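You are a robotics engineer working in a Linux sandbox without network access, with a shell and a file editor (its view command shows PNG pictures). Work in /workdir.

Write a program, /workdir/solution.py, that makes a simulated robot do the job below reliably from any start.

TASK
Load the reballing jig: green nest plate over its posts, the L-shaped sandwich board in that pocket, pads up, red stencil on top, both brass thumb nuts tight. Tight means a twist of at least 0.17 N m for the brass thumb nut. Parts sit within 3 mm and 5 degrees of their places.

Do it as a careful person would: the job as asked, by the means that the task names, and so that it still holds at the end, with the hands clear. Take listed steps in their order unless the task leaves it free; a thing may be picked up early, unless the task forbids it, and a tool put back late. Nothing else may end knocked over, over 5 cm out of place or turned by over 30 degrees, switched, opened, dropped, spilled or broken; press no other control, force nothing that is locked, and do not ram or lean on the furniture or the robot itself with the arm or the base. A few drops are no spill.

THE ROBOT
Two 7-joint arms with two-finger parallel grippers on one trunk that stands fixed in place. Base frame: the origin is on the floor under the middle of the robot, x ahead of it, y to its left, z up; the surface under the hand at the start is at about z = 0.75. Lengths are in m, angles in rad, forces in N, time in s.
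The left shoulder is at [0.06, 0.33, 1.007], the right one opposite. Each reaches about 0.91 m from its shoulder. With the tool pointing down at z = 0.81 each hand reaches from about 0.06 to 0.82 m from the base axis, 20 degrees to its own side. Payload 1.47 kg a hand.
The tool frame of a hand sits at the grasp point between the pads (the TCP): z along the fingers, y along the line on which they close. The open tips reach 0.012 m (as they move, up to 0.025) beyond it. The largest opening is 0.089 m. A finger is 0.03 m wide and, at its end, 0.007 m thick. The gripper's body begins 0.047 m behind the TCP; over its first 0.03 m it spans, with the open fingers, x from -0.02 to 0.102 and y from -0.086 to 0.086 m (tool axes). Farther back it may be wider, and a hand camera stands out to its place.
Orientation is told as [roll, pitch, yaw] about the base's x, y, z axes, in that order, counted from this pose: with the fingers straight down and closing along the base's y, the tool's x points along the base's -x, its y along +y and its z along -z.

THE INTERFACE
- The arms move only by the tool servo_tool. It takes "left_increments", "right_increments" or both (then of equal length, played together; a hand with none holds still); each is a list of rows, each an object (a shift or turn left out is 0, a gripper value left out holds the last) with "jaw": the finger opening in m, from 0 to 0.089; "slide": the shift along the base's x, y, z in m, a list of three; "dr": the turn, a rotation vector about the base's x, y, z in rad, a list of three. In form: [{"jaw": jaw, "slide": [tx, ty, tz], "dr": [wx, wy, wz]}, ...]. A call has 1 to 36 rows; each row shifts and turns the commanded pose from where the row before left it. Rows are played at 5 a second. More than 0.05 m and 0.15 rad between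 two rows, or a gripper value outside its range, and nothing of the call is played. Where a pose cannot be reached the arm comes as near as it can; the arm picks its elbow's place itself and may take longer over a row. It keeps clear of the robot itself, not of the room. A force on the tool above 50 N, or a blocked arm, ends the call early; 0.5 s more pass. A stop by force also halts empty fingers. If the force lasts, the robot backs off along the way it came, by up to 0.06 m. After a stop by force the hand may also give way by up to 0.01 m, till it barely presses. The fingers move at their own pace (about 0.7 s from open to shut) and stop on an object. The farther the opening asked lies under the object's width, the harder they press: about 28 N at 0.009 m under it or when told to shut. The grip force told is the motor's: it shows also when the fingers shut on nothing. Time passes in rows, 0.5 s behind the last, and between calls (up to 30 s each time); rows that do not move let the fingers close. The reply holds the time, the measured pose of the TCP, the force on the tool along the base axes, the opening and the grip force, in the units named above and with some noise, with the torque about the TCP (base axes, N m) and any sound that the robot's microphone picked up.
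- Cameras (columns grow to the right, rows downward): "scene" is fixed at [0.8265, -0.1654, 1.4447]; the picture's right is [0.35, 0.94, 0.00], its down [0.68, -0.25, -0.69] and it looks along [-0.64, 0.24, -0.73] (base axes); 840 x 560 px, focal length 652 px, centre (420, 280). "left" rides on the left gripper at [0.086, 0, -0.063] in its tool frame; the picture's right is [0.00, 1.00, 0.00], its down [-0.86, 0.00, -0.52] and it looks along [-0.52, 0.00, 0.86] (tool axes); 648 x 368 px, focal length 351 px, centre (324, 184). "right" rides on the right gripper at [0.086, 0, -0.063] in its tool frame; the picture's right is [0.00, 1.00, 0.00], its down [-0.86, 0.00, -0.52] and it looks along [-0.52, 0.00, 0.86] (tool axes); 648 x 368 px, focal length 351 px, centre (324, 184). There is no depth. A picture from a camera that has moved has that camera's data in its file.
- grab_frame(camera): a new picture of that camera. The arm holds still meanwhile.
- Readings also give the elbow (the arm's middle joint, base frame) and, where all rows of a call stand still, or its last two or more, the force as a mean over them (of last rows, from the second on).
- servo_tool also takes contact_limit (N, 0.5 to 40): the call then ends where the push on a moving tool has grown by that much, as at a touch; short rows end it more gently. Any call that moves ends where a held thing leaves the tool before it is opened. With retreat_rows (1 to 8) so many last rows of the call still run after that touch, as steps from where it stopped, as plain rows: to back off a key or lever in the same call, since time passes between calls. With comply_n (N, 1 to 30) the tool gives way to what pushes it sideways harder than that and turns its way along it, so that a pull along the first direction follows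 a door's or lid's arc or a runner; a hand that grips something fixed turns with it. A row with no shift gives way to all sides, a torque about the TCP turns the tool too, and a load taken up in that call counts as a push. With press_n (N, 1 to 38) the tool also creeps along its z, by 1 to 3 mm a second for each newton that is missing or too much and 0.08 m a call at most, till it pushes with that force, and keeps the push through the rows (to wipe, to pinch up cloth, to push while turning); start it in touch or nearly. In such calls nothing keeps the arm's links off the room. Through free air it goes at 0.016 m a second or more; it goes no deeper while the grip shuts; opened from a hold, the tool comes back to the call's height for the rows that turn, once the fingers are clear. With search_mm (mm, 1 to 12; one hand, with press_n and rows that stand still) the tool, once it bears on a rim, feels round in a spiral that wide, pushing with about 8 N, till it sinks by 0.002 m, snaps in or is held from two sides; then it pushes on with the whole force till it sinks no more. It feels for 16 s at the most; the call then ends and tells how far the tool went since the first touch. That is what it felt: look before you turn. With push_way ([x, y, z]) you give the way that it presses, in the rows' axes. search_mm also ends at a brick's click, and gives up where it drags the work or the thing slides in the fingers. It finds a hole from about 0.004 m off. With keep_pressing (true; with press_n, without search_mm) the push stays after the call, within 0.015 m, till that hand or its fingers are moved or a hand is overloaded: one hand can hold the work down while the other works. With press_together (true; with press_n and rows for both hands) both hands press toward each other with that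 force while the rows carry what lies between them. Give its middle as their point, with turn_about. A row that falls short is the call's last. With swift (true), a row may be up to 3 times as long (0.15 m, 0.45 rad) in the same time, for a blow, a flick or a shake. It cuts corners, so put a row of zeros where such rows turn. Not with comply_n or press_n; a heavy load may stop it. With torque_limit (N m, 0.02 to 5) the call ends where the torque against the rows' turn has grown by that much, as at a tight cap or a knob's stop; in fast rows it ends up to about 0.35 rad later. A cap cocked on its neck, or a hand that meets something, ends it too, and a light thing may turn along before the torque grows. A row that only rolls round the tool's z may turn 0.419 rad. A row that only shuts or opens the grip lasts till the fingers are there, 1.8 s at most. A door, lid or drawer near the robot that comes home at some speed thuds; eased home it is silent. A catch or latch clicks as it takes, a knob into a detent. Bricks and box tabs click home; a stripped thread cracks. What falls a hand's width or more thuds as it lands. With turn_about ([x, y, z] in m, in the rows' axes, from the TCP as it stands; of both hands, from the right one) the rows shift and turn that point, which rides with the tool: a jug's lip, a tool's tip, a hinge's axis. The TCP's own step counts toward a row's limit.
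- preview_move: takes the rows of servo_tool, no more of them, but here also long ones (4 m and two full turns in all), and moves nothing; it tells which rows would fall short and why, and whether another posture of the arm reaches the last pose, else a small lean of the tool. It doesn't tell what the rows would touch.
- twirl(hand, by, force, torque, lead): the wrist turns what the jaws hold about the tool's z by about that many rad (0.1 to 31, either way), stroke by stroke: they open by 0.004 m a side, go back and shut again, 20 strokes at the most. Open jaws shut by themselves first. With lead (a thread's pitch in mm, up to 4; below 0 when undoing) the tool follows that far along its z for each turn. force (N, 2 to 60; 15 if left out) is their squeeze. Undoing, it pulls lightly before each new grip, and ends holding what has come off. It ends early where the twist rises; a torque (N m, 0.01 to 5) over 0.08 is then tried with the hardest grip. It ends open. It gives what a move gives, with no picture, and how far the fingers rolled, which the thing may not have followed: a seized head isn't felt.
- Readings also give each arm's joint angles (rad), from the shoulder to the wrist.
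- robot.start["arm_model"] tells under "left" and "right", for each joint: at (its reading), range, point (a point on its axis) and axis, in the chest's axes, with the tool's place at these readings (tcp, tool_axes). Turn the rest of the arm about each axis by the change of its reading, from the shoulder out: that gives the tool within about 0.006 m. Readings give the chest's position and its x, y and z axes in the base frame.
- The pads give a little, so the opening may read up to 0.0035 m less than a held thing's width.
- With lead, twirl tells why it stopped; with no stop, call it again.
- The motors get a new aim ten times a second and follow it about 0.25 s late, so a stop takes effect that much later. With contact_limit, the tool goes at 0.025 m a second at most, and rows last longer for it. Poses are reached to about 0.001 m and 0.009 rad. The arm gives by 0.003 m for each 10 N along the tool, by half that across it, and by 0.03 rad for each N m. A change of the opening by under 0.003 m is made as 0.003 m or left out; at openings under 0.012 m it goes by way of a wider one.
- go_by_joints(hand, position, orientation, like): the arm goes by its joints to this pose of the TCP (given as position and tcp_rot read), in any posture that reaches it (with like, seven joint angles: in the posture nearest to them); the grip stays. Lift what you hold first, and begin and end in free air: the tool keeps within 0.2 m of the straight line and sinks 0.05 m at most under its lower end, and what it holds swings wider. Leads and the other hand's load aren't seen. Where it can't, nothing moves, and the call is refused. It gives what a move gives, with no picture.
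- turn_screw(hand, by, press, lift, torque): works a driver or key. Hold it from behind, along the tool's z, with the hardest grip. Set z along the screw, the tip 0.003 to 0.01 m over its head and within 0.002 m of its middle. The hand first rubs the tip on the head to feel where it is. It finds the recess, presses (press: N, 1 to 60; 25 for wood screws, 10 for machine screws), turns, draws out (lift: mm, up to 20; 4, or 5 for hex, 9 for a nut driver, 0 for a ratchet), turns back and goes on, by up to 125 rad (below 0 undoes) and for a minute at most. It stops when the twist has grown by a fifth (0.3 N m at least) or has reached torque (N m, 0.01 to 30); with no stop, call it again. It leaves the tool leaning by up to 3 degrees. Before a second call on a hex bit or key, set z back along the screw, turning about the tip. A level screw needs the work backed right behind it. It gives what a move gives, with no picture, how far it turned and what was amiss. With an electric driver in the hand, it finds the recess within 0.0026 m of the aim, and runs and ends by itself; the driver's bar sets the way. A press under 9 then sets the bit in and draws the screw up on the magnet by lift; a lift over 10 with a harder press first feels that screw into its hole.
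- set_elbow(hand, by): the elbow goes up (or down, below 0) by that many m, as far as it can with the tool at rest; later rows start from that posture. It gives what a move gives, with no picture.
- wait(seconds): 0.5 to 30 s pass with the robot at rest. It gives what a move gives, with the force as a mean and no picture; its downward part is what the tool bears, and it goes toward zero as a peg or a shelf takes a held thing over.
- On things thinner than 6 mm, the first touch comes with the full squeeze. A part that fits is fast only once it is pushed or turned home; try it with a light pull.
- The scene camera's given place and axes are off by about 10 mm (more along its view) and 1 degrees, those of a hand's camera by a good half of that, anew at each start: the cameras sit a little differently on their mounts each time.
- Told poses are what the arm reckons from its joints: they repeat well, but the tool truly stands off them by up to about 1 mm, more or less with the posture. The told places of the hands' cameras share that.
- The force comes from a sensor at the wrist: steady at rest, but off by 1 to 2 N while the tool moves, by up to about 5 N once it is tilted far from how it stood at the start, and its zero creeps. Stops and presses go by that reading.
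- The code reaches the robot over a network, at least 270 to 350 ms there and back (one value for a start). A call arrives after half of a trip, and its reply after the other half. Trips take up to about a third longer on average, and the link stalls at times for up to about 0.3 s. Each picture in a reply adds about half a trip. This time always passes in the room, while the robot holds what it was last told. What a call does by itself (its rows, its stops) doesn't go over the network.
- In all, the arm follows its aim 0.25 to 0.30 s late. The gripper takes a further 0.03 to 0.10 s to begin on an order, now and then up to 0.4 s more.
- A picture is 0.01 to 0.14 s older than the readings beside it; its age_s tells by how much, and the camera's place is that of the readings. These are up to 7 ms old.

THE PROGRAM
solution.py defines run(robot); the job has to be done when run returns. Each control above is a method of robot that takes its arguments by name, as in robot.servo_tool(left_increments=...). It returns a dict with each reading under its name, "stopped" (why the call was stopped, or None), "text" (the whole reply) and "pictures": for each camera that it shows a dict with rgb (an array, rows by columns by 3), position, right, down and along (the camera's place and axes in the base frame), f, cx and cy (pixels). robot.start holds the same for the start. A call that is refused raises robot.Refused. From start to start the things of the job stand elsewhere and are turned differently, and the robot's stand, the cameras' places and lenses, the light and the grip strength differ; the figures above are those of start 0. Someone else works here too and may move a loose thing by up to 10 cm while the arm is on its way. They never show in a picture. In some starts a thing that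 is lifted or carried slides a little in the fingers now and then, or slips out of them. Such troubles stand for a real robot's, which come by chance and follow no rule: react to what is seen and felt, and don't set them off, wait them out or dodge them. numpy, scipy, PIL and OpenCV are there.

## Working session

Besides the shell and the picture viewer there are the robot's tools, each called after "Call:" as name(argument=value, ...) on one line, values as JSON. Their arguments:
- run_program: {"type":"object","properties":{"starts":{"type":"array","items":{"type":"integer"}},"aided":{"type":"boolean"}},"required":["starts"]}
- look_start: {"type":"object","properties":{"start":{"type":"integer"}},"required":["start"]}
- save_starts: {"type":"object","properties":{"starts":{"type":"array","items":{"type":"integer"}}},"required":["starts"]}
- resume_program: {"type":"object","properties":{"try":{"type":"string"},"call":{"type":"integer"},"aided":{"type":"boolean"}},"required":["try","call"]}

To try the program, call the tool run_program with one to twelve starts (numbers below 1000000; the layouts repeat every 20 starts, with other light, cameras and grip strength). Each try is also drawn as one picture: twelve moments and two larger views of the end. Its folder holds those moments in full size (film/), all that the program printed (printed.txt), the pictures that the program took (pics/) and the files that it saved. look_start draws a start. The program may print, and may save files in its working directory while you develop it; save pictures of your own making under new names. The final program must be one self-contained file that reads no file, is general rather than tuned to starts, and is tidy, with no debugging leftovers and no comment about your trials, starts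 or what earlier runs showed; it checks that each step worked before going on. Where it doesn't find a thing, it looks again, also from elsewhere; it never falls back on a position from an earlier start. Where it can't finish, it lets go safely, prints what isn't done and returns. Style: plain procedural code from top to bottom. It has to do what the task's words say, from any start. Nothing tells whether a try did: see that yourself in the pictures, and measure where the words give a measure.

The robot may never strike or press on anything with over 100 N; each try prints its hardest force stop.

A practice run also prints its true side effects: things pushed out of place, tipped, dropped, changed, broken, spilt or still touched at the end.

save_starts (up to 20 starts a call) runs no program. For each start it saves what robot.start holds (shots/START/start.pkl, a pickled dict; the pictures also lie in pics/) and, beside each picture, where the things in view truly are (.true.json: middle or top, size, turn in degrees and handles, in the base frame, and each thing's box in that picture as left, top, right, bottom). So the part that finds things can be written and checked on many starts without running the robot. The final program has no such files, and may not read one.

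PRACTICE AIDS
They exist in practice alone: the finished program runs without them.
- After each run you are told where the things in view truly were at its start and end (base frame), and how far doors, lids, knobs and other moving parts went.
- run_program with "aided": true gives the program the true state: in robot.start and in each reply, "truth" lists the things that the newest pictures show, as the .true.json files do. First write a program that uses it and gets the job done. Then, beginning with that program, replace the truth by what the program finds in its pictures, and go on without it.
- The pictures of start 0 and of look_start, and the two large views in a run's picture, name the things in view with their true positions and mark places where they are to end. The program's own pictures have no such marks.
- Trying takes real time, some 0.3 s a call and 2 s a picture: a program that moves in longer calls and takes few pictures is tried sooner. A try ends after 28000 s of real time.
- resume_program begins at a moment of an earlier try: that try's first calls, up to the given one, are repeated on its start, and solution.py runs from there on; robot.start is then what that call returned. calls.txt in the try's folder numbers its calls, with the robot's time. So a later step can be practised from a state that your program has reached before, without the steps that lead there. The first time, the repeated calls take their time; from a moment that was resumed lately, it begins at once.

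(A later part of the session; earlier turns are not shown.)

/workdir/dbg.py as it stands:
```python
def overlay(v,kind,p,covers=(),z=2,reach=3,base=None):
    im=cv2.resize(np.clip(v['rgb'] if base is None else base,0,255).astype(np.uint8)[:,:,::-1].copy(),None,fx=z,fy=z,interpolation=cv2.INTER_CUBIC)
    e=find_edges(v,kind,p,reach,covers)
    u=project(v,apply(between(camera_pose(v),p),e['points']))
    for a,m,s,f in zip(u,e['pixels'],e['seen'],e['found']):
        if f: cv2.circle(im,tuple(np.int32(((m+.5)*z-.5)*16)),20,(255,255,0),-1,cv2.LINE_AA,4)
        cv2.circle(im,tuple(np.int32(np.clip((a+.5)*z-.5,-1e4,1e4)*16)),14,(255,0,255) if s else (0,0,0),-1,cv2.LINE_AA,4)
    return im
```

Call:
resume_program(try="019_start30", call=261, aided=true)

```text
start 30: the program ran to its end; ended at 856 s after 61 calls; force stops 0; side effects: rb nut0 is still touched; picture: runs/031_start30/film.png
truly, at the start (base frame, m): green nest plate middle [0.436, 0.23, 0.755], turned 107.0 degrees; sandwich board middle [0.321, -0.143, 0.752], turned 32.0 degrees; red stencil middle [0.365, 0.026, 0.754], turned -91.0 degrees; brass thumb nut middle [0.294, 0.226, 0.757], turned -35.0 degrees; brass thumb nut middle [0.512, 0.243, 0.757], turned 151.0 degrees; reballing jig middle [0.465, 0.07, 0.774], turned -90.0 degrees; drinking glass middle [0.562, 0.355, 0.793], turned 90.0 degrees; board brush middle [0.59, -0.128, 0.753], turned 121.0 degrees; battery charger plug middle [0.63, 0.44, 0.806], turned 0.0 degrees; polishing cloth middle [0.614, 0.106, 0.75], its own corners [[0.699, 0.066, 0.751], [0.653, 0.186, 0.75], [0.532, 0.146, 0.751], [0.578, 0.026, 0.75]], 100% lying open; steel parts dish middle [0.665, -0.015, 0.758], turned 90.0 degrees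; press weight middle [0.665, -0.19, 0.776], turned 66.0 degrees
truly, at the end (base frame, m): green nest plate middle [0.463, 0.072, 0.773], turned -90.0 degrees; red stencil middle [0.463, 0.073, 0.783], turned -90.0 degrees; brass thumb nut middle [0.463, 0.034, 0.794], turned 59.0 degrees; brass thumb nut middle [0.463, 0.112, 0.794], turned -125.0 degrees; reballing jig middle [0.463, 0.073, 0.774], turned -90.0 degrees; polishing cloth middle [0.614, 0.106, 0.75], its own corners [[0.699, 0.066, 0.751], [0.653, 0.186, 0.75], [0.532, 0.146, 0.751], [0.578, 0.026, 0.75]], 100% lying open; board brush middle [0.59, -0.128, 0.753], turned 121.0 degrees; steel parts dish middle [0.665, -0.015, 0.758], turned 90.0 degrees; press weight middle [0.665, -0.19, 0.776], turned 66.0 degrees; drinking glass middle [0.562, 0.355, 0.793], turned 90.0 degrees; old phone screen middle [0.61, -0.335, 0.751], turned 90.0 degrees
open yaw -137.7 -0.01  None [] [-90.0, 59.0]
shut yaw -137.6 -0.01  None [] [-90.0, 59.0]
ccw yaw -136.1 -0.1  None [] [-90.0, 59.0]
ccw yaw -134.3 -0.06  None [] [-90.0, 59.0]
ccw yaw -132.6 -0.12  None [] [-90.0, 59.0]
undo yaw -98.6 -0.02  -0.593 [] [-90.0, 88.0]
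shut yaw -98.6 -0.01  None [] [-90.0, 88.0]
cw yaw -100.9 0.0  None [] [-90.0, 86.0]
cw yaw -103.2 0.0  None [] [-90.0, 84.0]
cw yaw -105.3 0.0  None [] [-90.0, 81.0]
cw yaw -108.0 0.02  None [] [-90.0, 79.0]
cw yaw -110.0 0.01  None [] [-90.0, 77.0]
cw yaw -112.5 0.02  None [] [-90.0, 75.0]
cw yaw -114.5 0.04  None [] [-90.0, 73.0]
cw yaw -116.9 0.03  None [] [-90.0, 71.0]
cw yaw -119.2 0.07  None [] [-90.0, 69.0]
cw yaw -121.2 0.11  None [] [-90.0, 67.0]
cw yaw -123.6 0.13  None [] [-90.0, 66.0]
cw yaw -125.8 0.08  None [] [-90.0, 64.0]
cw yaw -128.0 0.15  None [] [-90.0, 63.0]
cw yaw -130.7 0.15  None [] [-90.0, 62.0]
cw yaw -132.8 0.21  None [] [-90.0, 61.0]
cw yaw -135.0 0.2  None [] [-90.0, 60.0]
cw yaw -137.6 0.09  None [] [-90.0, 59.0]
cw yaw -139.6 0.13  None [] [-90.0, 59.0]
cw yaw -142.0 0.16  None [] [-90.0, 59.0]
cw yaw -144.3 0.07  None [] [-90.0, 59.0]
cw yaw -146.6 0.06  None [] [-90.0, 59.0]
cw yaw -149.3 0.04  None [] [-90.0, 59.0]
```

```bash
cd /workdir; ls; cp -r src src_v4; wc -l src/*.py; cat build.sh; cat ed.py
```

```text
base.py
build.sh
cal2.pkl
d.sh
dbg.py
dev.py
e1.py
e2.py
e3.py
ed.py
fit0.py
h1.py
h2.py
h3.py
lib.py
m.py
pics
runs
s.sh
shots
slip.py
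solution.py
src
src_v1
src_v2
src_v3
start0
t1.py
t10.py
t11.py
t12.py
t13.py
t14.py
t15.py
t16.py
t17.py
t18.py
t19.py
t2.py
t20.py
t21.py
t22.py
t3.py
t4.py
t5.py
t6.py
t7.py
t8.py
t9.py
v
x1.py
  141 src/a_geom.py
  352 src/b_vision.py
  157 src/c_motion.py
  110 src/d_look.py
  206 src/e_find.py
  362 src/f_handle.py
  241 src/g_load.py
 1569 total
#!/bin/bash
cd /workdir
if [ "$1" = final ]; then cat src/*.py | grep -v '^ *DEBUG' > solution.py; else cat src/*.py dbg.py dev.py $1 > solution.py; fi
python -c "import ast;ast.parse(open('solution.py').read())" && python -m pyflakes solution.py 2>/dev/null; wc -l solution.py
def sub(path, old, new, count=1):
    s=open('src/'+path).read()
    assert s.count(old)>=1, (path, old)
    assert count!=1 or s.count(old)==1, (path, old, s.count(old))
    open('src/'+path,'w').write(s.replace(old,new))
def cut(path, start, end, new):
    s=open('src/'+path).read()
    i=s.index(start); j=s.index(end,i) if end else len(s)
    open('src/'+path,'w').write(s[:i]+new+s[j:])
a,b,c,d,e,f,g='a_geom.py b_vision.py c_motion.py d_look.py e_find.py f_handle.py g_load.py'.split()
```

```bash
cd /workdir; cat src/a_geom.py src/b_vision.py
```

```text
"""Load the reballing jig: nest plate, sandwich board, stencil, then two thumb nuts.

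Things are found by colour and measured by fitting their known outlines to the
edges in the pictures. Poses are 4 x 4 matrices in the base frame. A thing's own
frame lies in the middle of its underside, with x toward its large hole, thick
post or wide end. A hand's frame lies at its TCP, with z up along the fingers, y
along their closing line and the camera on the -x side.
"""
import math
from itertools import product

import cv2
import numpy as np
from scipy.ndimage import map_coordinates
from scipy.spatial.transform import Rotation

HANDS = ("left", "right")
SIDE = {"left": 1, "right": -1}
TABLE = 0.75
SHOULDER = {"left": np.array([0.06, 0.33, 1.007]), "right": np.array([0.06, -0.33, 1.007])}
CAMERA_ON_HAND = np.array([-0.086, 0.0, 0.063])

# Length, width and height of each kind of thing, and other measures of the kit.
SIZE = {"jig": (0.106, 0.074, 0.018), "nest": (0.100, 0.056, 0.011),
        "board": (0.046, 0.030, 0.0046), "stencil": (0.100, 0.056, 0.008),
        "nut": (0.024, 0.024, 0.014)}
# The boxes that each kind of thing is made of, as two corners in mm.
SOLIDS = {"jig": [(-53, -37, 0, 53, 37, 18), (34, -5, 0, 44, 5, 47), (-43, -4, 0, -35, 4, 47)],
          "nest": [(-50, -28, 0, 50, 28, 6.2), (29, -28, 0, 50, 28, 11), (-50, -28, 0, -29, 28, 11),
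                   (-25.5, 15.5, 0, 25.5, 17.5, 8.2), (23.5, -17.5, 0, 25.5, 17.5, 8.2),
                   (-3.5, -17.5, 0, 25.5, -15.5, 8.2), (-3.5, -17.5, 0, -1.5, -3.5, 8.2),
                   (-25.5, -5.5, 0, -1.5, -3.5, 8.2), (-25.5, -5.5, 0, -23.5, 17.5, 8.2)],
          "board": [(-23, -3, 0, 23, 15, 4.6), (-1, -15, 0, 23, 0, 4.6)],
          "stencil": [(-50, -28, 0, 50, 28, 8)],
          "nut": [(-12, -12, 4.5, 12, 12, 14), (-7, -7, 0, 7, 7, 4.5)]}
# The height of the middle of what the fingers grip, in each kind's frame.
MIDDLE = {"jig": 0.009, "nest": 0.0055, "board": 0.0023, "stencil": 0.004, "nut": 0.00925}
POST_X = 0.039
POST_TOP = 0.047
# Where each thing belongs, in the jig's frame.
SEAT = {"jig": (0, 0, 0), "nest": (0, 0, 0.018), "board": (0, 0, 0.024), "stencil": (0, 0, 0.029),
        "nut 1": (POST_X, 0, 0.037), "nut 2": (-POST_X, 0, 0.037)}

state = {}


# ---------------------------------------------------------------- geometry

def frame(position=(0, 0, 0), turn=(0, 0, 0)):
    """The pose with this position and rotation vector."""
    pose = np.eye(4)
    pose[:3, :3] = Rotation.from_rotvec(turn).as_matrix()
    pose[:3, 3] = position
    return pose


def level(x, y, z, yaw):
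    return frame((x, y, z), (0, 0, yaw))


def shifted(pose, shift):
    return frame(shift) @ pose


def apply(pose, points):
    return np.asarray(points) @ pose[:3, :3].T + pose[:3, 3]


def between(a, b):
    """Pose b as seen from pose a."""
    return np.linalg.inv(a) @ b


def turn_of(pose):
    return Rotation.from_matrix(pose[:3, :3]).as_rotvec()


def yaw_of(pose):
    return math.atan2(-pose[0, 1], pose[1, 1])


def tilt_of(pose):
    return math.acos(np.clip(pose[2, 2], -1, 1))


def wrap(angle):
    return (angle + math.pi) % (2 * math.pi) - math.pi


def gap(a, b):
    """The level distance between two poses."""
    return float(np.linalg.norm(a[:2, 3] - b[:2, 3]))


def at_height(pose, height):
    return shifted(pose, [0, 0, height - pose[2, 3]])


def kind_of(name):
    return name.split()[0]


def boxes_of(name, pose, margin=(0, 0, 0)):
    """A thing in this pose as boxes (pose, low corner, high corner), grown by a margin."""
    return [(pose, solid[:3] - margin, solid[3:] + margin) for solid in np.array(SOLIDS[kind_of(name)]) / 1000]


def corners_of(name, pose):
    """A thing's outermost points: the corners of its boxes, or points round a nut's rims."""
    if kind_of(name) == "nut":
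        return apply(pose, [(high[0] * math.cos(turn), high[0] * math.sin(turn), z)
                            for _, low, high in boxes_of(name, pose) for z in (low[2], high[2])
                            for turn in np.arange(16) * math.pi / 8])
    return apply(pose, [corner for _, low, high in boxes_of(name, pose) for corner in product(*zip(low, high))])


def crossing(starts, ways, box):
    """After how many of their ways these lines enter a box and leave it. One that misses it leaves first."""
    pose, low, high = box
    starts, ways = apply(np.linalg.inv(pose), starts), ways @ pose[:3, :3] + 1e-12
    a, b = (low - starts) / ways, (high - starts) / ways
    return np.minimum(a, b).max(axis=-1), np.maximum(a, b).min(axis=-1)


def covered(eye, points, boxes):
    """Which points have one of the boxes between them and the eye."""
    hidden = np.zeros(len(points), bool)
    for box in boxes:
        enter, leave = crossing(eye, points - eye, box)
        hidden |= (enter < leave) & (enter > 0) & (enter < 0.99)
    return hidden


def room_under(points, up, boxes, floor=TABLE):
    """How far points can sink against the way up before one meets a box or the floor; below 0 if they must rise."""
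    room = (points[:, 2].min() - floor) / up[2]
    for box in boxes:
        enter, leave = crossing(points, up, box)
        room = min(room, -leave[enter < leave].max(initial=-1))
    return room


# ---------------------------------------------------------------- outlines

def straight_edge(a, b, count, top, foot, margin=2.5):
    """Samples (x, y, outward normal, top z, foot z) in mm; the solid lies to the left of a -> b."""
    a, b = np.array(a, float), np.array(b, float)
    length = np.linalg.norm(b - a)
    way = (b - a) / length
    points = a + np.linspace(margin, length - margin, count)[:, None] * way
    return np.c_[points, np.tile([way[1], -way[0], top, foot], (count, 1))]


def round_edge(x, radius, count, top, foot, side):
    angle = np.arange(count) * 2 * math.pi / count
    normal = np.c_[np.cos(angle), np.sin(angle)]
    return np.c_[radius * normal + [x, 0], side * normal, np.tile([top, foot], (count, 1))]


def polygon_edges(corners, spacing, top, foot, margin):
    ends = zip(corners, corners[1:] + corners[:1])
    return [straight_edge(a, b, round(math.dist(a, b) / spacing), top, foot, margin) for a, b in ends]


def plate_edges(top, middle_top, middle_width):
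    edges = [round_edge(39, 5.3, 24, top, top, -1), round_edge(-39, 3.3, 16, top, top, -1)]
    for s in (1, -1):
        x, y, middle = s * 49.6, s * 27.65, s * middle_width / 2
        edges += [straight_edge((x, -y), (x, y), 24, top, 0.3),
                  straight_edge((x, y), (s * 29, y), 8, top, 0.3),
                  straight_edge((-s * 29, y), (-x, y), 8, top, 0.3),
                  straight_edge((s * 29, middle), (-s * 29, middle), 20, middle_top, 0.3, 5)]
    return edges


def make_outlines():
    edges = {
        "jig": polygon_edges([(-52.3, -36.6), (52.3, -36.6), (52.3, 36.6), (-52.3, 36.6)], 2.6, 17.5, 17.0, 4),
        "nest": plate_edges(10.9, 6.2, 54.3),
        "stencil": plate_edges(7.9, 7.9, 55.2) + polygon_edges([(-29, -21), (-29, 21), (29, 21), (29, -21)], 3.6, 7.9, math.nan, 6),
        "board": polygon_edges([(-23, -3), (-1, -3), (-1, -15), (23, -15), (23, 15), (-23, 15)], 1.5, 4.6, 2.0, 2.0),
        "nut": [round_edge(0, 3.7, 24, 14, 14, -1), round_edge(0, 11.75, 60, 13.8, 4.5, 1)],
        "nut from below": [round_edge(0, 3.7, 24, 0, 0, -1), round_edge(0, 11.75, 60, 4.7, 14, 1)],
    }
    return {kind: np.vstack(parts) * [1e-3, 1e-3, 1, 1, 1e-3, 1e-3] for kind, parts in edges.items()}


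def slopes(rings):
    return [(tilt * math.cos(way), tilt * math.sin(way), 0) for tilt, count in rings
            for way in np.arange(count) * 2 * math.pi / count]


OUTLINE = make_outlines()
# The part of the board's face by whose pads it is known: half its length and width, and the L within that.
FACE, FACE_STEP = np.array([0.022, 0.014]), 0.0004
ON_FACE = np.float32([[x > 0 or y > -2 for x in np.linspace(-22, 22, 111)] for y in np.linspace(-14, 14, 71)])
# Slopes to try for a thing that has fallen, as rotation vectors; a nut may lie any way up.
SLOPES = slopes(((0, 1), (0.3, 6), (0.6, 12), (0.9, 16)))
NUT_SLOPES = slopes(((0, 1), (0.4, 6), (0.8, 10), (1.2, 12), (1.57, 16), (2.1, 10), (2.6, 6), (math.pi, 1)))
WOOD = np.array([190, 160, 106], np.float32)
# Mixes of red, green and blue that are high on a thing and low on what lies round it.
MIX = {"jig": (-0.5, 0, 0.5), "nest": (-0.643, 1, -0.357), "stencil": (0.643, -1, 0.357),
       "board": (-0.26, -0.51, 0.47), "nut": (0, 0.66, -1), "bright": (0.13, 0.13, 0.13)}
# How far a fit may shift and turn a thing about its own axes.
LYING = np.array([0.05, 0.05, 1e-6, 1e-6, 1e-6, 0.5])
LEVEL = np.array([0.05, 0.05, 0.003, 1e-6, 1e-6, 0.5])
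LOOSE = np.array([0.05, 0.05, 0.02, 0.2, 0.2, 0.5])
SHIFTED = np.array([0.003, 0.003, 0.003, 1e-6, 1e-6, 0.02])


# ---------------------------------------------------------------- pictures

def make_view(camera, picture):
    """A picture with its colours scaled so that the bench always looks the same."""
    rgb = picture["rgb"].astype(np.float32)
    few = rgb[::3, ::3].reshape(-1, 3) + 1
    r, g, b = few.T
    wood = (r > 60) & (g > 0.62 * r) & (g < 0.99 * r) & (b > 0.35 * g) & (b < 0.82 * g)
    if wood.mean() > 0.05:
        rgb = rgb * (WOOD / np.median(few[wood], axis=0))
    axes = np.array([picture["right"], picture["down"], picture["along"]]).T
    told = frame(picture["position"], Rotation.from_matrix(axes).as_rotvec())
    return {"camera": camera, "rgb": rgb, "told": told, "f": picture["f"], "layers": {}, "covers": [],
            "centre": np.array([picture["cx"], picture["cy"]]) - 0.5}


def camera_pose(view):
    return view["told"] @ state["camera error"][view["camera"]]


def colour_mask(view, kind):
    rgb = cv2.GaussianBlur(view["rgb"], (0, 0), 0.8)
    r, g, b = np.moveaxis(rgb / (rgb.mean(axis=2, keepdims=True) + 10), 2, 0)
    green = g - 0.643 * r - 0.357 * b
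    mask = {"nest": green > 0.18,
            "stencil": green < -0.35,
            "board": (b - np.maximum(r, g) > 0.16) & (green < 0.18),
            "nut": (0.66 * g - b > 0.14) & (green > -0.35) & (green < 0.18) & (r > g - 0.1),
            "bench": (0.66 * g - b < 0.14) & (abs(green) < 0.15) & (b - r < -0.33),
            "jig": (b - r > -0.15) & (b - r < 0.35) & (abs(green) < 0.1) & (rgb.mean(axis=2) > 45)}[kind]
    return mask.astype(np.uint8)


def layer(view, name, mask=False, fill=1):
    """One mix of a view's colours, or a colour mask, with dark spots up to fill pixels wide filled in."""
    key = name, mask, fill
    if key not in view["layers"]:
        image = np.float32(colour_mask(view, name)) if mask else view["rgb"] @ np.float32(MIX[name])
        brush = cv2.getStructuringElement(cv2.MORPH_ELLIPSE, (fill, fill))
        view["layers"][key] = cv2.morphologyEx(cv2.GaussianBlur(image, (0, 0), 0.8), cv2.MORPH_CLOSE, brush)
    return view["layers"][key]


def sample(image, pixels):
    return map_coordinates(image, [pixels[..., 1], pixels[..., 0]], order=1, mode="nearest")


def project(view, points):
    """Pixels of points that are given in the camera's frame."""
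    return points[:, :2] / np.maximum(points[:, 2:], 1e-3) * view["f"] + view["centre"]


def on_plane(view, pixels, plane):
    """Where the rays through these pixels meet the x-y plane of a pose, in that pose's frame."""
    camera = between(plane, camera_pose(view))
    rays = np.c_[(pixels - view["centre"]) / view["f"], np.ones(len(pixels))] @ camera[:3, :3].T
    return camera[:2, 3] - rays[:, :2] * camera[2, 3] / np.minimum(rays[:, 2:], -1e-3)


def along_ray(view, pose, height):
    """A pose moved along the camera's line of sight to this height."""
    ray = pose[:3, 3] - camera_pose(view)[:3, 3]
    return shifted(pose, ray * (height - pose[2, 3]) / ray[2])


def pixels_per_metre(view, pose):
    return view["f"] / max(math.dist(camera_pose(view)[:3, 3], pose[:3, 3]), 0.08)


def find_edges(view, kind, pose, reach, covers=()):
    """Search across the projected outline, up to reach pixels, for the thing's edge."""
    camera = camera_pose(view)
    to_camera = between(camera, pose)
    eye = between(pose, camera)[:3, 3]
    below = kind == "nut" and eye[2] < MIDDLE["nut"]
    outline = OUTLINE["nut from below" if below else kind]
    outward = np.c_[outline[:, 2:4], np.zeros(len(outline))]
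    facing = ((eye[:2] - outline[:, :2]) * outline[:, 2:4]).sum(axis=1)
    wall_seen = facing > 0
    points = np.c_[outline[:, :2], np.where(wall_seen, np.nan_to_num(outline[:, 5]), outline[:, 4])]
    pixels = project(view, apply(to_camera, points))
    along = project(view, apply(to_camera, points + 1e-4 * np.cross([0, 0, 1], outward))) - pixels
    along /= np.linalg.norm(along, axis=1)[:, None] + 1e-12
    normal = np.c_[-along[:, 1], along[:, 0]] * (-1 if below else 1)
    rows, columns = view["rgb"].shape[:2]
    seen = (pixels > 4).all(axis=1) & (pixels < [columns - 5, rows - 5]).all(axis=1)
    seen &= ~covered(camera[:3, 3], apply(pose, points), view["covers"] + list(covers))
    if kind in ("nest", "stencil") and view["camera"] in HANDS:
        # Walls that are seen at a graze, and those of the window, are too dark to show their foot.
        seen &= ~(wall_seen & ((facing < 0.22 * eye[2]) | np.isnan(outline[:, 5])))

    steps = np.arange(-reach - 1, reach + 1.01, 0.5)
    grid = (pixels[:, None, None] + normal[:, None, None] * steps[None, None, :, None]
            + along[:, None, None] * np.array([-1.5, 0, 1.5])[None, :, None, None])
    pad_rows = int(0.005 * view["f"] / max(to_camera[2, 3], 0.08)) | 1 if kind == "board" else 1
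    profile = sample(layer(view, kind, fill=pad_rows), grid).mean(axis=1)
    if kind == "nut":
        bore = np.hypot(outline[:, 0], outline[:, 1]) < 0.006
        profile[bore] = sample(layer(view, "bright"), grid[bore]).mean(axis=1)
        # The rim shows no edge where the collar lies in line with it.
        seen &= bore | np.greater(*crossing(eye, points - eye, boxes_of(kind, np.eye(4))[1]))
    mask = layer(view, kind, True, pad_rows)
    inside, outside = (sample(mask, grid[:, 1, 2:-2] + way * normal[:, None]) for way in (-2, 2.5))
    drop, steps = profile[:, :-2] - profile[:, 2:], steps[1:-1]
    before, peak, after = drop[:, :-2], drop[:, 1:-1], drop[:, 2:]
    merit = np.where((peak >= before) & (peak >= after), peak, 0) * np.exp(-0.5 * (steps[1:-1] / reach) ** 2)
    merit *= (0.15 + inside) * (1.15 - outside)
    best = np.arange(len(outline)), merit.argmax(axis=1)
    bend = np.minimum(before[best] - 2 * peak[best] + after[best], -1e-6)
    offset = steps[1:-1][best[1]] + 0.25 * (before[best] - after[best]) / bend
    found = seen & (merit[best] > 0) & (peak[best] > 2.0)
    offset = np.where(found, offset, 0)
    return {"points": points, "normal": normal, "pixels": pixels + normal * offset[:, None],
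            "offset": offset, "seen": seen, "found": found}


def edge_errors(view, pose, edges):
    """Pixel errors of the found edges, and their change with the thing's and the camera's pose."""
    found = edges["found"]
    points, normal = edges["points"][found], edges["normal"][found]
    to_camera = between(camera_pose(view), pose)
    ahead = apply(to_camera, points)
    error = ((project(view, ahead) - edges["pixels"][found]) * normal).sum(axis=1)
    slope = np.c_[normal, -(normal * ahead[:, :2]).sum(axis=1) / ahead[:, 2]] * view["f"] / ahead[:, 2:]
    own = slope @ to_camera[:3, :3]
    return error, np.c_[own, np.cross(points, own)], -np.c_[slope, np.cross(ahead, slope)]


def fit(views, kind, guess, freedom=LYING, reaches=(10, 5, 3, 2.5), covers=()):
    """Fit a thing's outline to one or more views. Gives the pose and the share of its outline that agrees."""
    freedom = freedom * [1, 1, 1, 1, 1, 1e-6 if kind == "nut" else 1]
    slack = 0.00035 * pixels_per_metre(views[0], guess)
    change, pose = np.zeros(6), guess
    for reach in reaches:
        seen = [(view, find_edges(view, kind, pose, reach, covers)) for view in views]
        for _ in range(4):
            error, slope, _ = map(np.concatenate, zip(*(edge_errors(view, pose, edges) for view, edges in seen)))
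            weighted = slope.T / (1 + (error / max(0.5, slack, reach / 5)) ** 2)
            change -= np.linalg.solve(weighted @ slope + np.diag(freedom ** -2.0),
                                      weighted @ error + change / freedom ** 2)
            pose = guess @ frame(change[:3], change[3:])
    seen = [find_edges(view, kind, pose, 3, covers) for view in views]
    agreed = sum((edges["found"] & (abs(edges["offset"]) < max(1.3, 2 * slack))).sum() for edges in seen)
    return pose, agreed / sum(max(edges["seen"].sum(), 30) for edges in seen)


def best_fit(fits):
    return max(fits, key=lambda item: item[1], default=(None, 0))


def face_image(view, pose, half, step):
    """The log of the brightness on the plane of the board's face, up to half (x, y) from its middle."""
    corner = between(camera_pose(view), pose @ frame((-half[0], -half[1], SIZE["board"][2])))
    lens = np.array([[view["f"], 0, view["centre"][0]], [0, view["f"], view["centre"][1]], [0, 0, 1]])
    size = [round(2 * reach / step) + 1 for reach in half]
    return np.log(2 + cv2.warpPerspective(layer(view, "bright"), lens @ (corner[:3, [0, 1, 3]] * [step, step, 1]), size,
                                          flags=cv2.INTER_LINEAR | cv2.WARP_INVERSE_MAP, borderMode=cv2.BORDER_REPLICATE))


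def pad_pattern(view, pose):
    """The fine pattern on the board's top face as a view shows it, with light and shade taken out."""
    face = face_image(view, pose, FACE, FACE_STEP)
    fine = face - cv2.GaussianBlur(face * ON_FACE, (0, 0), 5) / (cv2.GaussianBlur(ON_FACE, (0, 0), 5) + 1e-9)
    fine = cv2.GaussianBlur(fine * ON_FACE, (0, 0), 0.7) * ON_FACE
    return fine.ravel() / (np.linalg.norm(fine) + 1e-9)


def match_pads(view, guess, reach):
    """Slide a pose up to reach along its face to where the pads match best. Gives the match and the pose."""
    step = 2 * FACE_STEP
    pattern = cv2.GaussianBlur(state["pads"].reshape(ON_FACE.shape), (0, 0), 1.5)[::2, ::2]
    image = face_image(view, guess, FACE + reach, step)
    image = cv2.GaussianBlur(image - cv2.GaussianBlur(image, (0, 0), 2.5), (0, 0), 0.7)
    _, match, _, place = cv2.minMaxLoc(cv2.matchTemplate(image, pattern, cv2.TM_CCOEFF_NORMED))
    return match, guess @ frame((place[0] * step - reach, place[1] * step - reach, 0))


def fit_pads(view, guesses, reach=0.004):
    """Fit the board's pose by its pads as they were seen on the bench. Gives the pose and a share, as fit does."""
    eye = camera_pose(view)[:3, 3]
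    matches = [match_pads(view, shifted(guess, depth * (guess[:3, 3] - eye)), reach)
               for guess in guesses for depth in ((0, -0.05, 0.05) if len(guesses) < 10 else (0,))]
    steps = np.diag([2e-4] * 3 + [1e-2] * 3)
    fits = []
    for _, pose in sorted(matches, key=lambda item: -item[0])[:8]:
        for _ in range(12):
            changes = [pad_pattern(view, pose @ frame(*np.split(step, 2)))
                       - pad_pattern(view, pose @ frame(*np.split(-step, 2))) for step in steps]
            solved = np.linalg.lstsq(np.c_[np.transpose(changes), state["pads"]], -pad_pattern(view, pose), rcond=None)[0]
            pose = pose @ frame(*np.split(2 * steps @ solved[:6], 2))
        fits.append((pose, max(0, pad_pattern(view, pose) @ state["pads"]) ** 2.5))
    return best_fit(fits)


def triangulate(views, fits):
    """One pose and share from a fit in each view: turned like the best, and where the lines of sight meet."""
    pose, share = best_fit(fits)
    good = [(camera_pose(view)[:3, 3], own[:3, 3]) for view, (own, agreed) in zip(views, fits) if agreed > share / 2]
    if len(good) < 2:
        return pose, share / 2
    across = [np.eye(3) - np.outer(point - eye, point - eye) / math.dist(point, eye) ** 2 for eye, point in good]
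    place = np.linalg.solve(sum(across), sum(part @ eye for part, (eye, _) in zip(across, good)))
    return shifted(pose, place - pose[:3, 3]), share


def blobs(view, kind, height):
    """The patches of a kind's colour: each one's contour, and a level pose at its middle and this height."""
    scale = view["f"] / (camera_pose(view)[2, 3] - height) * 0.8
    brush = np.ones((max(3, int(0.004 * scale) | 1),) * 2, np.uint8)
    mask = cv2.morphologyEx(colour_mask(view, kind), cv2.MORPH_OPEN if kind == "jig" else cv2.MORPH_CLOSE, brush)
    contours = [contour[:, 0].astype(float) for contour in cv2.findContours(mask, cv2.RETR_EXTERNAL, cv2.CHAIN_APPROX_NONE)[0]]
    return [(contour, level(*on_plane(view, contour, frame((0, 0, height))).mean(axis=0), height, 0))
            for contour in contours if len(contour) >= 20]


def lay_on(view, kind, contour, plane):
    """The pose on a plane in which a thing would have this contour, and how badly its size agrees; or None."""
    length, width, top = SIZE[kind]
    ground = on_plane(view, contour, plane @ frame((0, 0, top * (1.0 if kind == "jig" else 0.6))))
    centre, sides, angle = cv2.minAreaRect(ground.astype(np.float32))
    if not (0.7 * length < max(sides) < 1.15 * length + 0.015 and 0.6 * width < min(sides) < 1.15 * width + 0.015):
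        return None
    yaw = math.radians(angle) + (math.pi / 2 if sides[1] > sides[0] else 0)
    return math.hypot(max(sides) - length - top / 3, min(sides) - width - top / 3), plane @ level(*centre, 0, yaw)


def fit_turned(views, kind, guess, freedom):
    """The best fit among the turns that a thing's contour leaves open."""
    turns = {"nut": [0], "jig": [0], "board": np.arange(12) * math.pi / 6}.get(kind, [0, math.pi])
    span = 0.008 * pixels_per_metre(views[0], guess)
    reaches = (max(5, round(span)), max(4, round(span / 2)), 3, 2.5)
    return best_fit(fit(views, kind, guess @ level(0, 0, 0, turn), freedom, reaches) for turn in turns)


def detect(view, kind, height):
    """Every thing of this kind that a view shows lying level at this height, as (pose, share)."""
    laid = [lay_on(view, kind, contour, middle) for contour, middle in blobs(view, kind, height)]
    fits = [fit_turned([view], kind, guess, LEVEL) for _, guess in filter(None, laid)]
    return [(along_ray(view, pose, height), share) for pose, share in fits]


def matched_blobs(views, kind):
    """The patches of a kind's colour that several views show, as (view, contour, level pose at the middle)."""
    patches = [(view, contour, middle) for view in views for contour, middle in blobs(view, kind, TABLE)]
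    matched = []
    for view, contour, middle in patches:
        heights = TABLE + np.arange(0.002, 0.07, 0.002)
        misses = [sum(min([0.02] + [gap(along_ray(view, middle, height), along_ray(other, place, height))
                                    for seen_in, _, place in patches if seen_in is other]) for other in views)
                  for height in heights]
        if min(misses) < 0.03:
            matched.append((view, contour, along_ray(view, middle, heights[np.argmin(misses)])))
    return matched


def above_bench(kind, pose, share):
    """A fit, with its share lessened where it has the thing reach into the bench."""
    return pose, share - 100 * max(0, TABLE - 0.0015 - corners_of(kind, pose)[:, 2].min())


def detect_askew(views, kind, covers):
    """The things of this kind that views from several sides show at any slope and height, as (pose, share).

    A slanting board is known by its pads. Till those have been seen it hasn't been lifted, and so it lies flat.
    """
    found, flat = [], kind == "board" and state["pads"] is None
    for view, contour, middle in matched_blobs(views, kind):
        planes = [middle @ frame(turn=slope) @ frame((0, 0, -MIDDLE[kind])) for slope in SLOPES]
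        planes = [at_height(middle, TABLE)] if flat else planes
        laid = sorted(filter(None, (lay_on(view, kind, contour, plane) for plane in planes)), key=lambda item: item[0])
        if not laid or any(share > 0.8 and gap(pose, middle) < 0.015 for pose, share in found):
            continue
        if kind == "nut":
            guesses = [middle @ frame(turn=slope) @ frame((0, 0, -MIDDLE[kind])) for slope in NUT_SLOPES]
            fits = [fit(views, kind, guess, LOOSE, (8, 4, 2.5), covers) for guess in guesses]
            found.append(best_fit(above_bench(kind, pose, share) for pose, share in fits))
        elif kind == "board" and not flat:
            guesses = [plane @ level(0, 0, 0, yaw) for plane in planes for yaw in np.arange(48) * math.pi / 24]
            pose, _ = fit_pads(view, guesses, 0.016)
            found.append(triangulate(views, [fit_pads(other, [pose], 0.008) for other in views]))
        else:
            found.append(best_fit(fit_turned(views, kind, guess, LYING if flat else LOOSE) for _, guess in laid[:12]))
    return found
```

```bash
cd /workdir; cat src/c_motion.py src/d_look.py
```

```text
# ---------------------------------------------------------------- moving

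CARRY_HEIGHT = 0.84
CRUISE_HEIGHT = 0.90
WIDE_OPEN = 0.089
UP = np.array([0.0, 0.0, 1.0])
# Where the left hand waits, and other places from which it may get there by its joints.
PARKING = ((0.33, 0.42, 1.08), (0.38, 0.16, 0.97), (0.55, 0.33, 1.15))


def note(reply):
    state["reply"] = reply
    return reply


def reading(hand, name):
    return state["reply"][f"{hand}_{name}"]


def hand_pose(hand):
    """The hand's pose, in the frame that its own pictures are told in."""
    turn = Rotation.from_euler("xyz", reading(hand, "tcp_rot")).as_rotvec()
    return frame(reading(hand, "position") + state["offset"][hand], turn)


def tip_depth(opening):
    """How far the finger tips reach below the TCP."""
    return math.sqrt(0.055 ** 2 - (opening / 2 - 0.0095) ** 2) - 0.030


def bearing(hand, pose):
    x, y = pose[:2, 3] - SHOULDER[hand][:2]
    return math.atan2(y, x)


def wrist_roll(hand, pose):
    """The last joint's angle that a pose needs, counted like the yaw."""
    return wrap(yaw_of(pose) - bearing(hand, pose) - math.pi)


def strain(hand, pose):
    """Near 0 for an easy pose of the arm; over 1 for one that it can't be trusted to reach."""
    x, y, z = apply(pose, [0, 0, 0.247]) - SHOULDER[hand]
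    stretch = math.hypot(math.hypot(x, y) - 0.076, z)
    return max((stretch - 0.42) / 0.215, (0.48 - math.hypot(x, y)) / 0.25, abs(wrist_roll(hand, pose)) - 1.85, 0)


def play(hand, rows, **options):
    for first in range(0, len(rows), 36):
        reply = note(state["robot"].servo_tool(**{hand + "_increments": rows[first:first + 36]}, **options))
        if reply["stopped"]:
            break
    return reply


def move(hand, goal, opening=None, step=0.035, **options):
    """Go straight to a pose; the wrist turns the way round that keeps it within its range."""
    start = hand_pose(hand)
    roll = reading(hand, "joint angles")[6] * SIDE[hand]
    roll += wrap(wrist_roll(hand, start) - roll)
    swing = wrist_roll(hand, goal) - roll + bearing(hand, goal) - bearing(hand, start)
    leans = [turn_of(level(0, 0, 0, -yaw_of(pose)) @ pose) for pose in (start, goal)]
    way = goal[:3, 3] - start[:3, 3]
    count = max(1, math.ceil(np.linalg.norm(way) / step), math.ceil(math.hypot(swing, math.dist(*leans)) / 0.13))
    turns = [level(0, 0, 0, yaw_of(start) + swing * part) @ frame(turn=leans[0] + (leans[1] - leans[0]) * part)
             for part in np.linspace(0, 1, count + 1)]
    rows = [{"slide": (way / count).tolist(), "dr": turn_of(b @ a.T).tolist()} for a, b in zip(turns, turns[1:])]
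    if opening is not None:
        rows[0]["jaw"] = opening
    return play(hand, rows + [{"slide": [0, 0, 0]}], **options)


def align(hand, goal):
    """Go to a near pose and take out what the servo leaves over."""
    for _ in range(4):
        move(hand, goal, step=0.01)
        left_over = between(goal, hand_pose(hand))
        if np.linalg.norm(left_over[:2, 3]) < 0.0004 and np.linalg.norm(turn_of(left_over)) < 0.008:
            break


def rise(hand, by, step=0.02, up=UP, **options):
    count = max(1, math.ceil(abs(by) / step))
    return play(hand, [{"slide": (up * by / count).tolist()}] * count + [{"slide": [0, 0, 0]}], **options)


def lower(hand, height, force, step=0.002, up=UP):
    """Go down to a height, or till something is touched. Gives the height reached."""
    rise(hand, (height - hand_pose(hand)[2, 3]) / up[2], step, up, contact_limit=force)
    return hand_pose(hand)[2, 3]


def set_opening(hand, opening):
    play(hand, [{"jaw": opening}])
    play(hand, [{"slide": [0, 0, 0]}])
    return reading(hand, "grip_width")


def park(hand):
    """Take a hand out of the way and out of the scene camera's view, with its arm in an easy posture."""
    if hand in state["parked"]:
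        return
    here = hand_pose(hand)
    if here[2, 3] < CRUISE_HEIGHT:
        rise(hand, CRUISE_HEIGHT - here[2, 3])
    places = np.array(PARKING) * [1, SIDE[hand], 1]
    heading = bearing(hand, frame(places[0]))
    for place in places:
        move(hand, level(*place, bearing(hand, frame(place)) + math.pi))
        try:
            note(state["robot"].go_by_joints(hand=hand, position=places[0].tolist(),
                                             orientation=[0, 0, wrap(heading + math.pi)],
                                             like=[-SIDE[hand] * heading, -0.6, 0, 2.3, 0, 1.5, 0]))
            break
        except state["robot"].Refused:
            print(f"The {hand} arm can't unwind from here.")
    else:
        move(hand, level(*places[0], heading + math.pi))
    state["parked"].add(hand)


def safe_height():
    """The height at which a hand, with what it holds, passes over the kit."""
    held = state["holding"]["name"] if state["holding"] else None
    top = max(corners_of(name, pose)[:, 2].max() for name, pose in state["things"].items() if name != held)
    return max(CARRY_HEIGHT, top + 0.035)


def pass_over(hand, goal, opening):
    """Go up, across and gently down to a pose. Tells whether nothing stopped the hand."""
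    state["parked"].discard(hand)
    here = hand_pose(hand)
    height = safe_height() if state["holding"] or gap(here, goal) < 0.05 else CRUISE_HEIGHT
    if here[2, 3] < height - 0.005 and rise(hand, height - here[2, 3])["stopped"]:
        return False
    if move(hand, at_height(goal, max(height, goal[2, 3])), opening)["stopped"]:
        return False
    return goal[2, 3] > height - 0.001 or not move(hand, goal, step=0.005, contact_limit=10)["stopped"]


def is_at(hand, goal):
    left_over = between(goal, hand_pose(hand))
    return np.linalg.norm(left_over[:3, 3]) < 0.006 and np.linalg.norm(turn_of(left_over)) < 0.05


def travel(hand, goal, opening=None):
    """Take a hand to a pose, with the other one out of the way. Tells whether it got there."""
    park(HANDS[hand == "left"])
    if not pass_over(hand, goal, opening):
        return False
    if is_at(hand, goal):
        return True
    print(f"The {hand} arm falls short; it starts anew from an easy posture.")
    park(hand)
    return pass_over(hand, goal, opening) and is_at(hand, goal)


# ---------------------------------------------------------------- looking

GRID_STEP = 0.004
BENCH_GRID = np.array([[(x, y, TABLE) for y in np.arange(-0.56, 0.56, GRID_STEP)] for x in np.arange(0.12, 0.92, GRID_STEP)])


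def look(camera):
    """A new view. What a hand's fingers hide is marked in it, and the bare bench that it shows is remembered."""
    view = make_view(camera, state["robot"].grab_frame(camera=camera)["pictures"][camera])
    if camera in HANDS:
        state["offset"][camera] += view["told"][:3, 3] - apply(hand_pose(camera), CAMERA_ON_HAND)
        opening = reading(camera, "grip_width")
        for side in (1, -1):
            inner, outer = side * (opening / 2 + 0.001), side * (opening / 2 + 0.03)
            view["covers"].append((hand_pose(camera), np.array([-0.017, min(inner, outer), -tip_depth(opening) - 0.001]),
                                   np.array([0.017, max(inner, outer), 0.05])))
        pixels = project(view, apply(np.linalg.inv(camera_pose(view)), BENCH_GRID.reshape(-1, 3)))
        inside = (pixels > 0).all(axis=1) & (pixels < view["rgb"].shape[1::-1]).all(axis=1)
        state["bare"] |= (inside & (sample(layer(view, "bench", True), pixels) > 0.9)).reshape(BENCH_GRID.shape[:2])
    return view


def seat_of(name):
    return state["things"]["jig"] @ frame(SEAT[name])


def top_of_stack():
    """The largest thing that is seen from above on the jig."""
    return [name for name in ("jig", "nest", "stencil") if name in state["loaded"]][-1]


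def stack_covers(jig):
    """Boxes round the posts and the nuts on them."""
    nuts = [name for name in state["loaded"] if kind_of(name) == "nut"]
    return boxes_of("jig", jig)[1:] + [box for name in nuts for box in boxes_of(name, jig @ frame(SEAT[name]))]


def viewpoint(hand, target, height, yaw):
    """The easiest pose near this yaw from which a hand's camera has the target well in sight."""
    back = 0.3 * (height - CARRY_HEIGHT)
    poses = [level(*target[:2, 3], height, yaw + turn) @ frame((-back, 0, 0)) for turn in (0, 0.35, -0.35, 0.7, -0.7)]
    for pull in np.arange(0, 0.3, 0.02):
        for pose in poses:
            toward = np.append(np.array([0.45, SHOULDER[hand][1] / 2]) - pose[:2, 3], 0)
            pose = shifted(pose, pull * toward / np.linalg.norm(toward))
            if strain(hand, pose) < 0.95:
                return pose
    return pose


def nearer_hand(pose):
    return min(HANDS, key=lambda hand: abs(math.dist(pose[:2, 3], SHOULDER[hand][:2]) - 0.45))


def calibrate(hand):
    """Find how the hand's camera sits on its mount, from views of one plate from all round."""
    plates = {name: state["things"][name] for name in ("nest", "stencil") if name not in state["loaded"]}
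    plates = plates or {"stencil": seat_of("stencil")}
    name = min(plates, key=lambda name: math.dist(plates[name][:2, 3], SHOULDER[hand][:2]) + 10 * tilt_of(plates[name]))
    target, sightings = plates[name], []
    for roll, height, aside in ((2.4, 0.93, 0), (1.2, 0.85, 0), (0, 0.92, 0.06), (0, 0.92, -0.06), (-1.2, 0.93, 0), (-2.4, 0.85, 0)):
        yaw = bearing(hand, target) + math.pi + roll
        travel(hand, viewpoint(hand, level(*target[:3, 3], yaw) @ frame((0, aside, 0)), height, yaw), WIDE_OPEN)
        view = look(hand)
        pose, share = best_fit(fit([view], name, pose, LOOSE) for pose, _ in detect(view, name, target[2, 3]))
        if share < 0.6:
            return False
        if not sightings:
            target = level(*pose[:2, 3], target[2, 3], yaw_of(pose))
        sightings.append((view, find_edges(view, name, pose, 2.5)))

    spread = np.array([0.02] * 3 + [0.03] * 3 + [1.0] * 3)
    change, guess = np.zeros(9), target
    for tolerance in (20, 10, 5, 2, 1, 0.5, 0.5, 0.5):
        terms = [edge_errors(view, target, edges) for view, edges in sightings]
        error = np.concatenate([term[0] for term in terms])
        slope = np.vstack([np.c_[by_camera, by_thing[:, [0, 1, 5]]] for _, by_thing, by_camera in terms])
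        weighted = slope.T / (1 + (error / tolerance) ** 2)
        change -= np.linalg.solve(weighted @ slope + np.diag(spread ** -2.0), weighted @ error + change / spread ** 2)
        state["camera error"][hand] = frame(change[:3], change[3:6])
        target = guess @ level(change[6], change[7], 0, change[8])
    worst = max(np.median(abs(term[0])) for term in terms)
    print(f"The {hand} camera fits its views to {worst:.2f} px.")
    if worst > 1.0:
        state["camera error"][hand] = np.eye(4)
        return False
    state["things"][name] = target
    return True


def thick_post_ahead(view, jig):
    """Above 0 where the post on the jig's +x side shows the edges of the thick shank."""
    camera = camera_pose(view)
    eye = between(jig, camera)[:3, 3]
    heights = np.linspace(0.021, 0.032, 12)
    vote = 0.0
    for side in (1, -1):
        foot = np.array([side * POST_X, 0, 0])
        across = np.cross(eye - foot, [0, 0, 1])
        across /= np.linalg.norm(across)
        offsets = np.arange(-0.007, 0.00701, 0.00025)
        points = foot + offsets[:, None, None] * across + heights[None, :, None] * np.array([0, 0, 1])
        pixels = project(view, apply(between(camera, jig), points.reshape(-1, 3)))
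        profile = sample(layer(view, "bright"), pixels)
        steps = abs(np.gradient(np.log(profile.reshape(len(offsets), -1) + 5).mean(axis=1)))
        wide, narrow = (steps[abs(abs(offsets) - radius) < 0.0007].mean() for radius in (0.005, 0.003))
        vote += side * (wide - narrow) / (wide + narrow + 0.002)
    return vote
```

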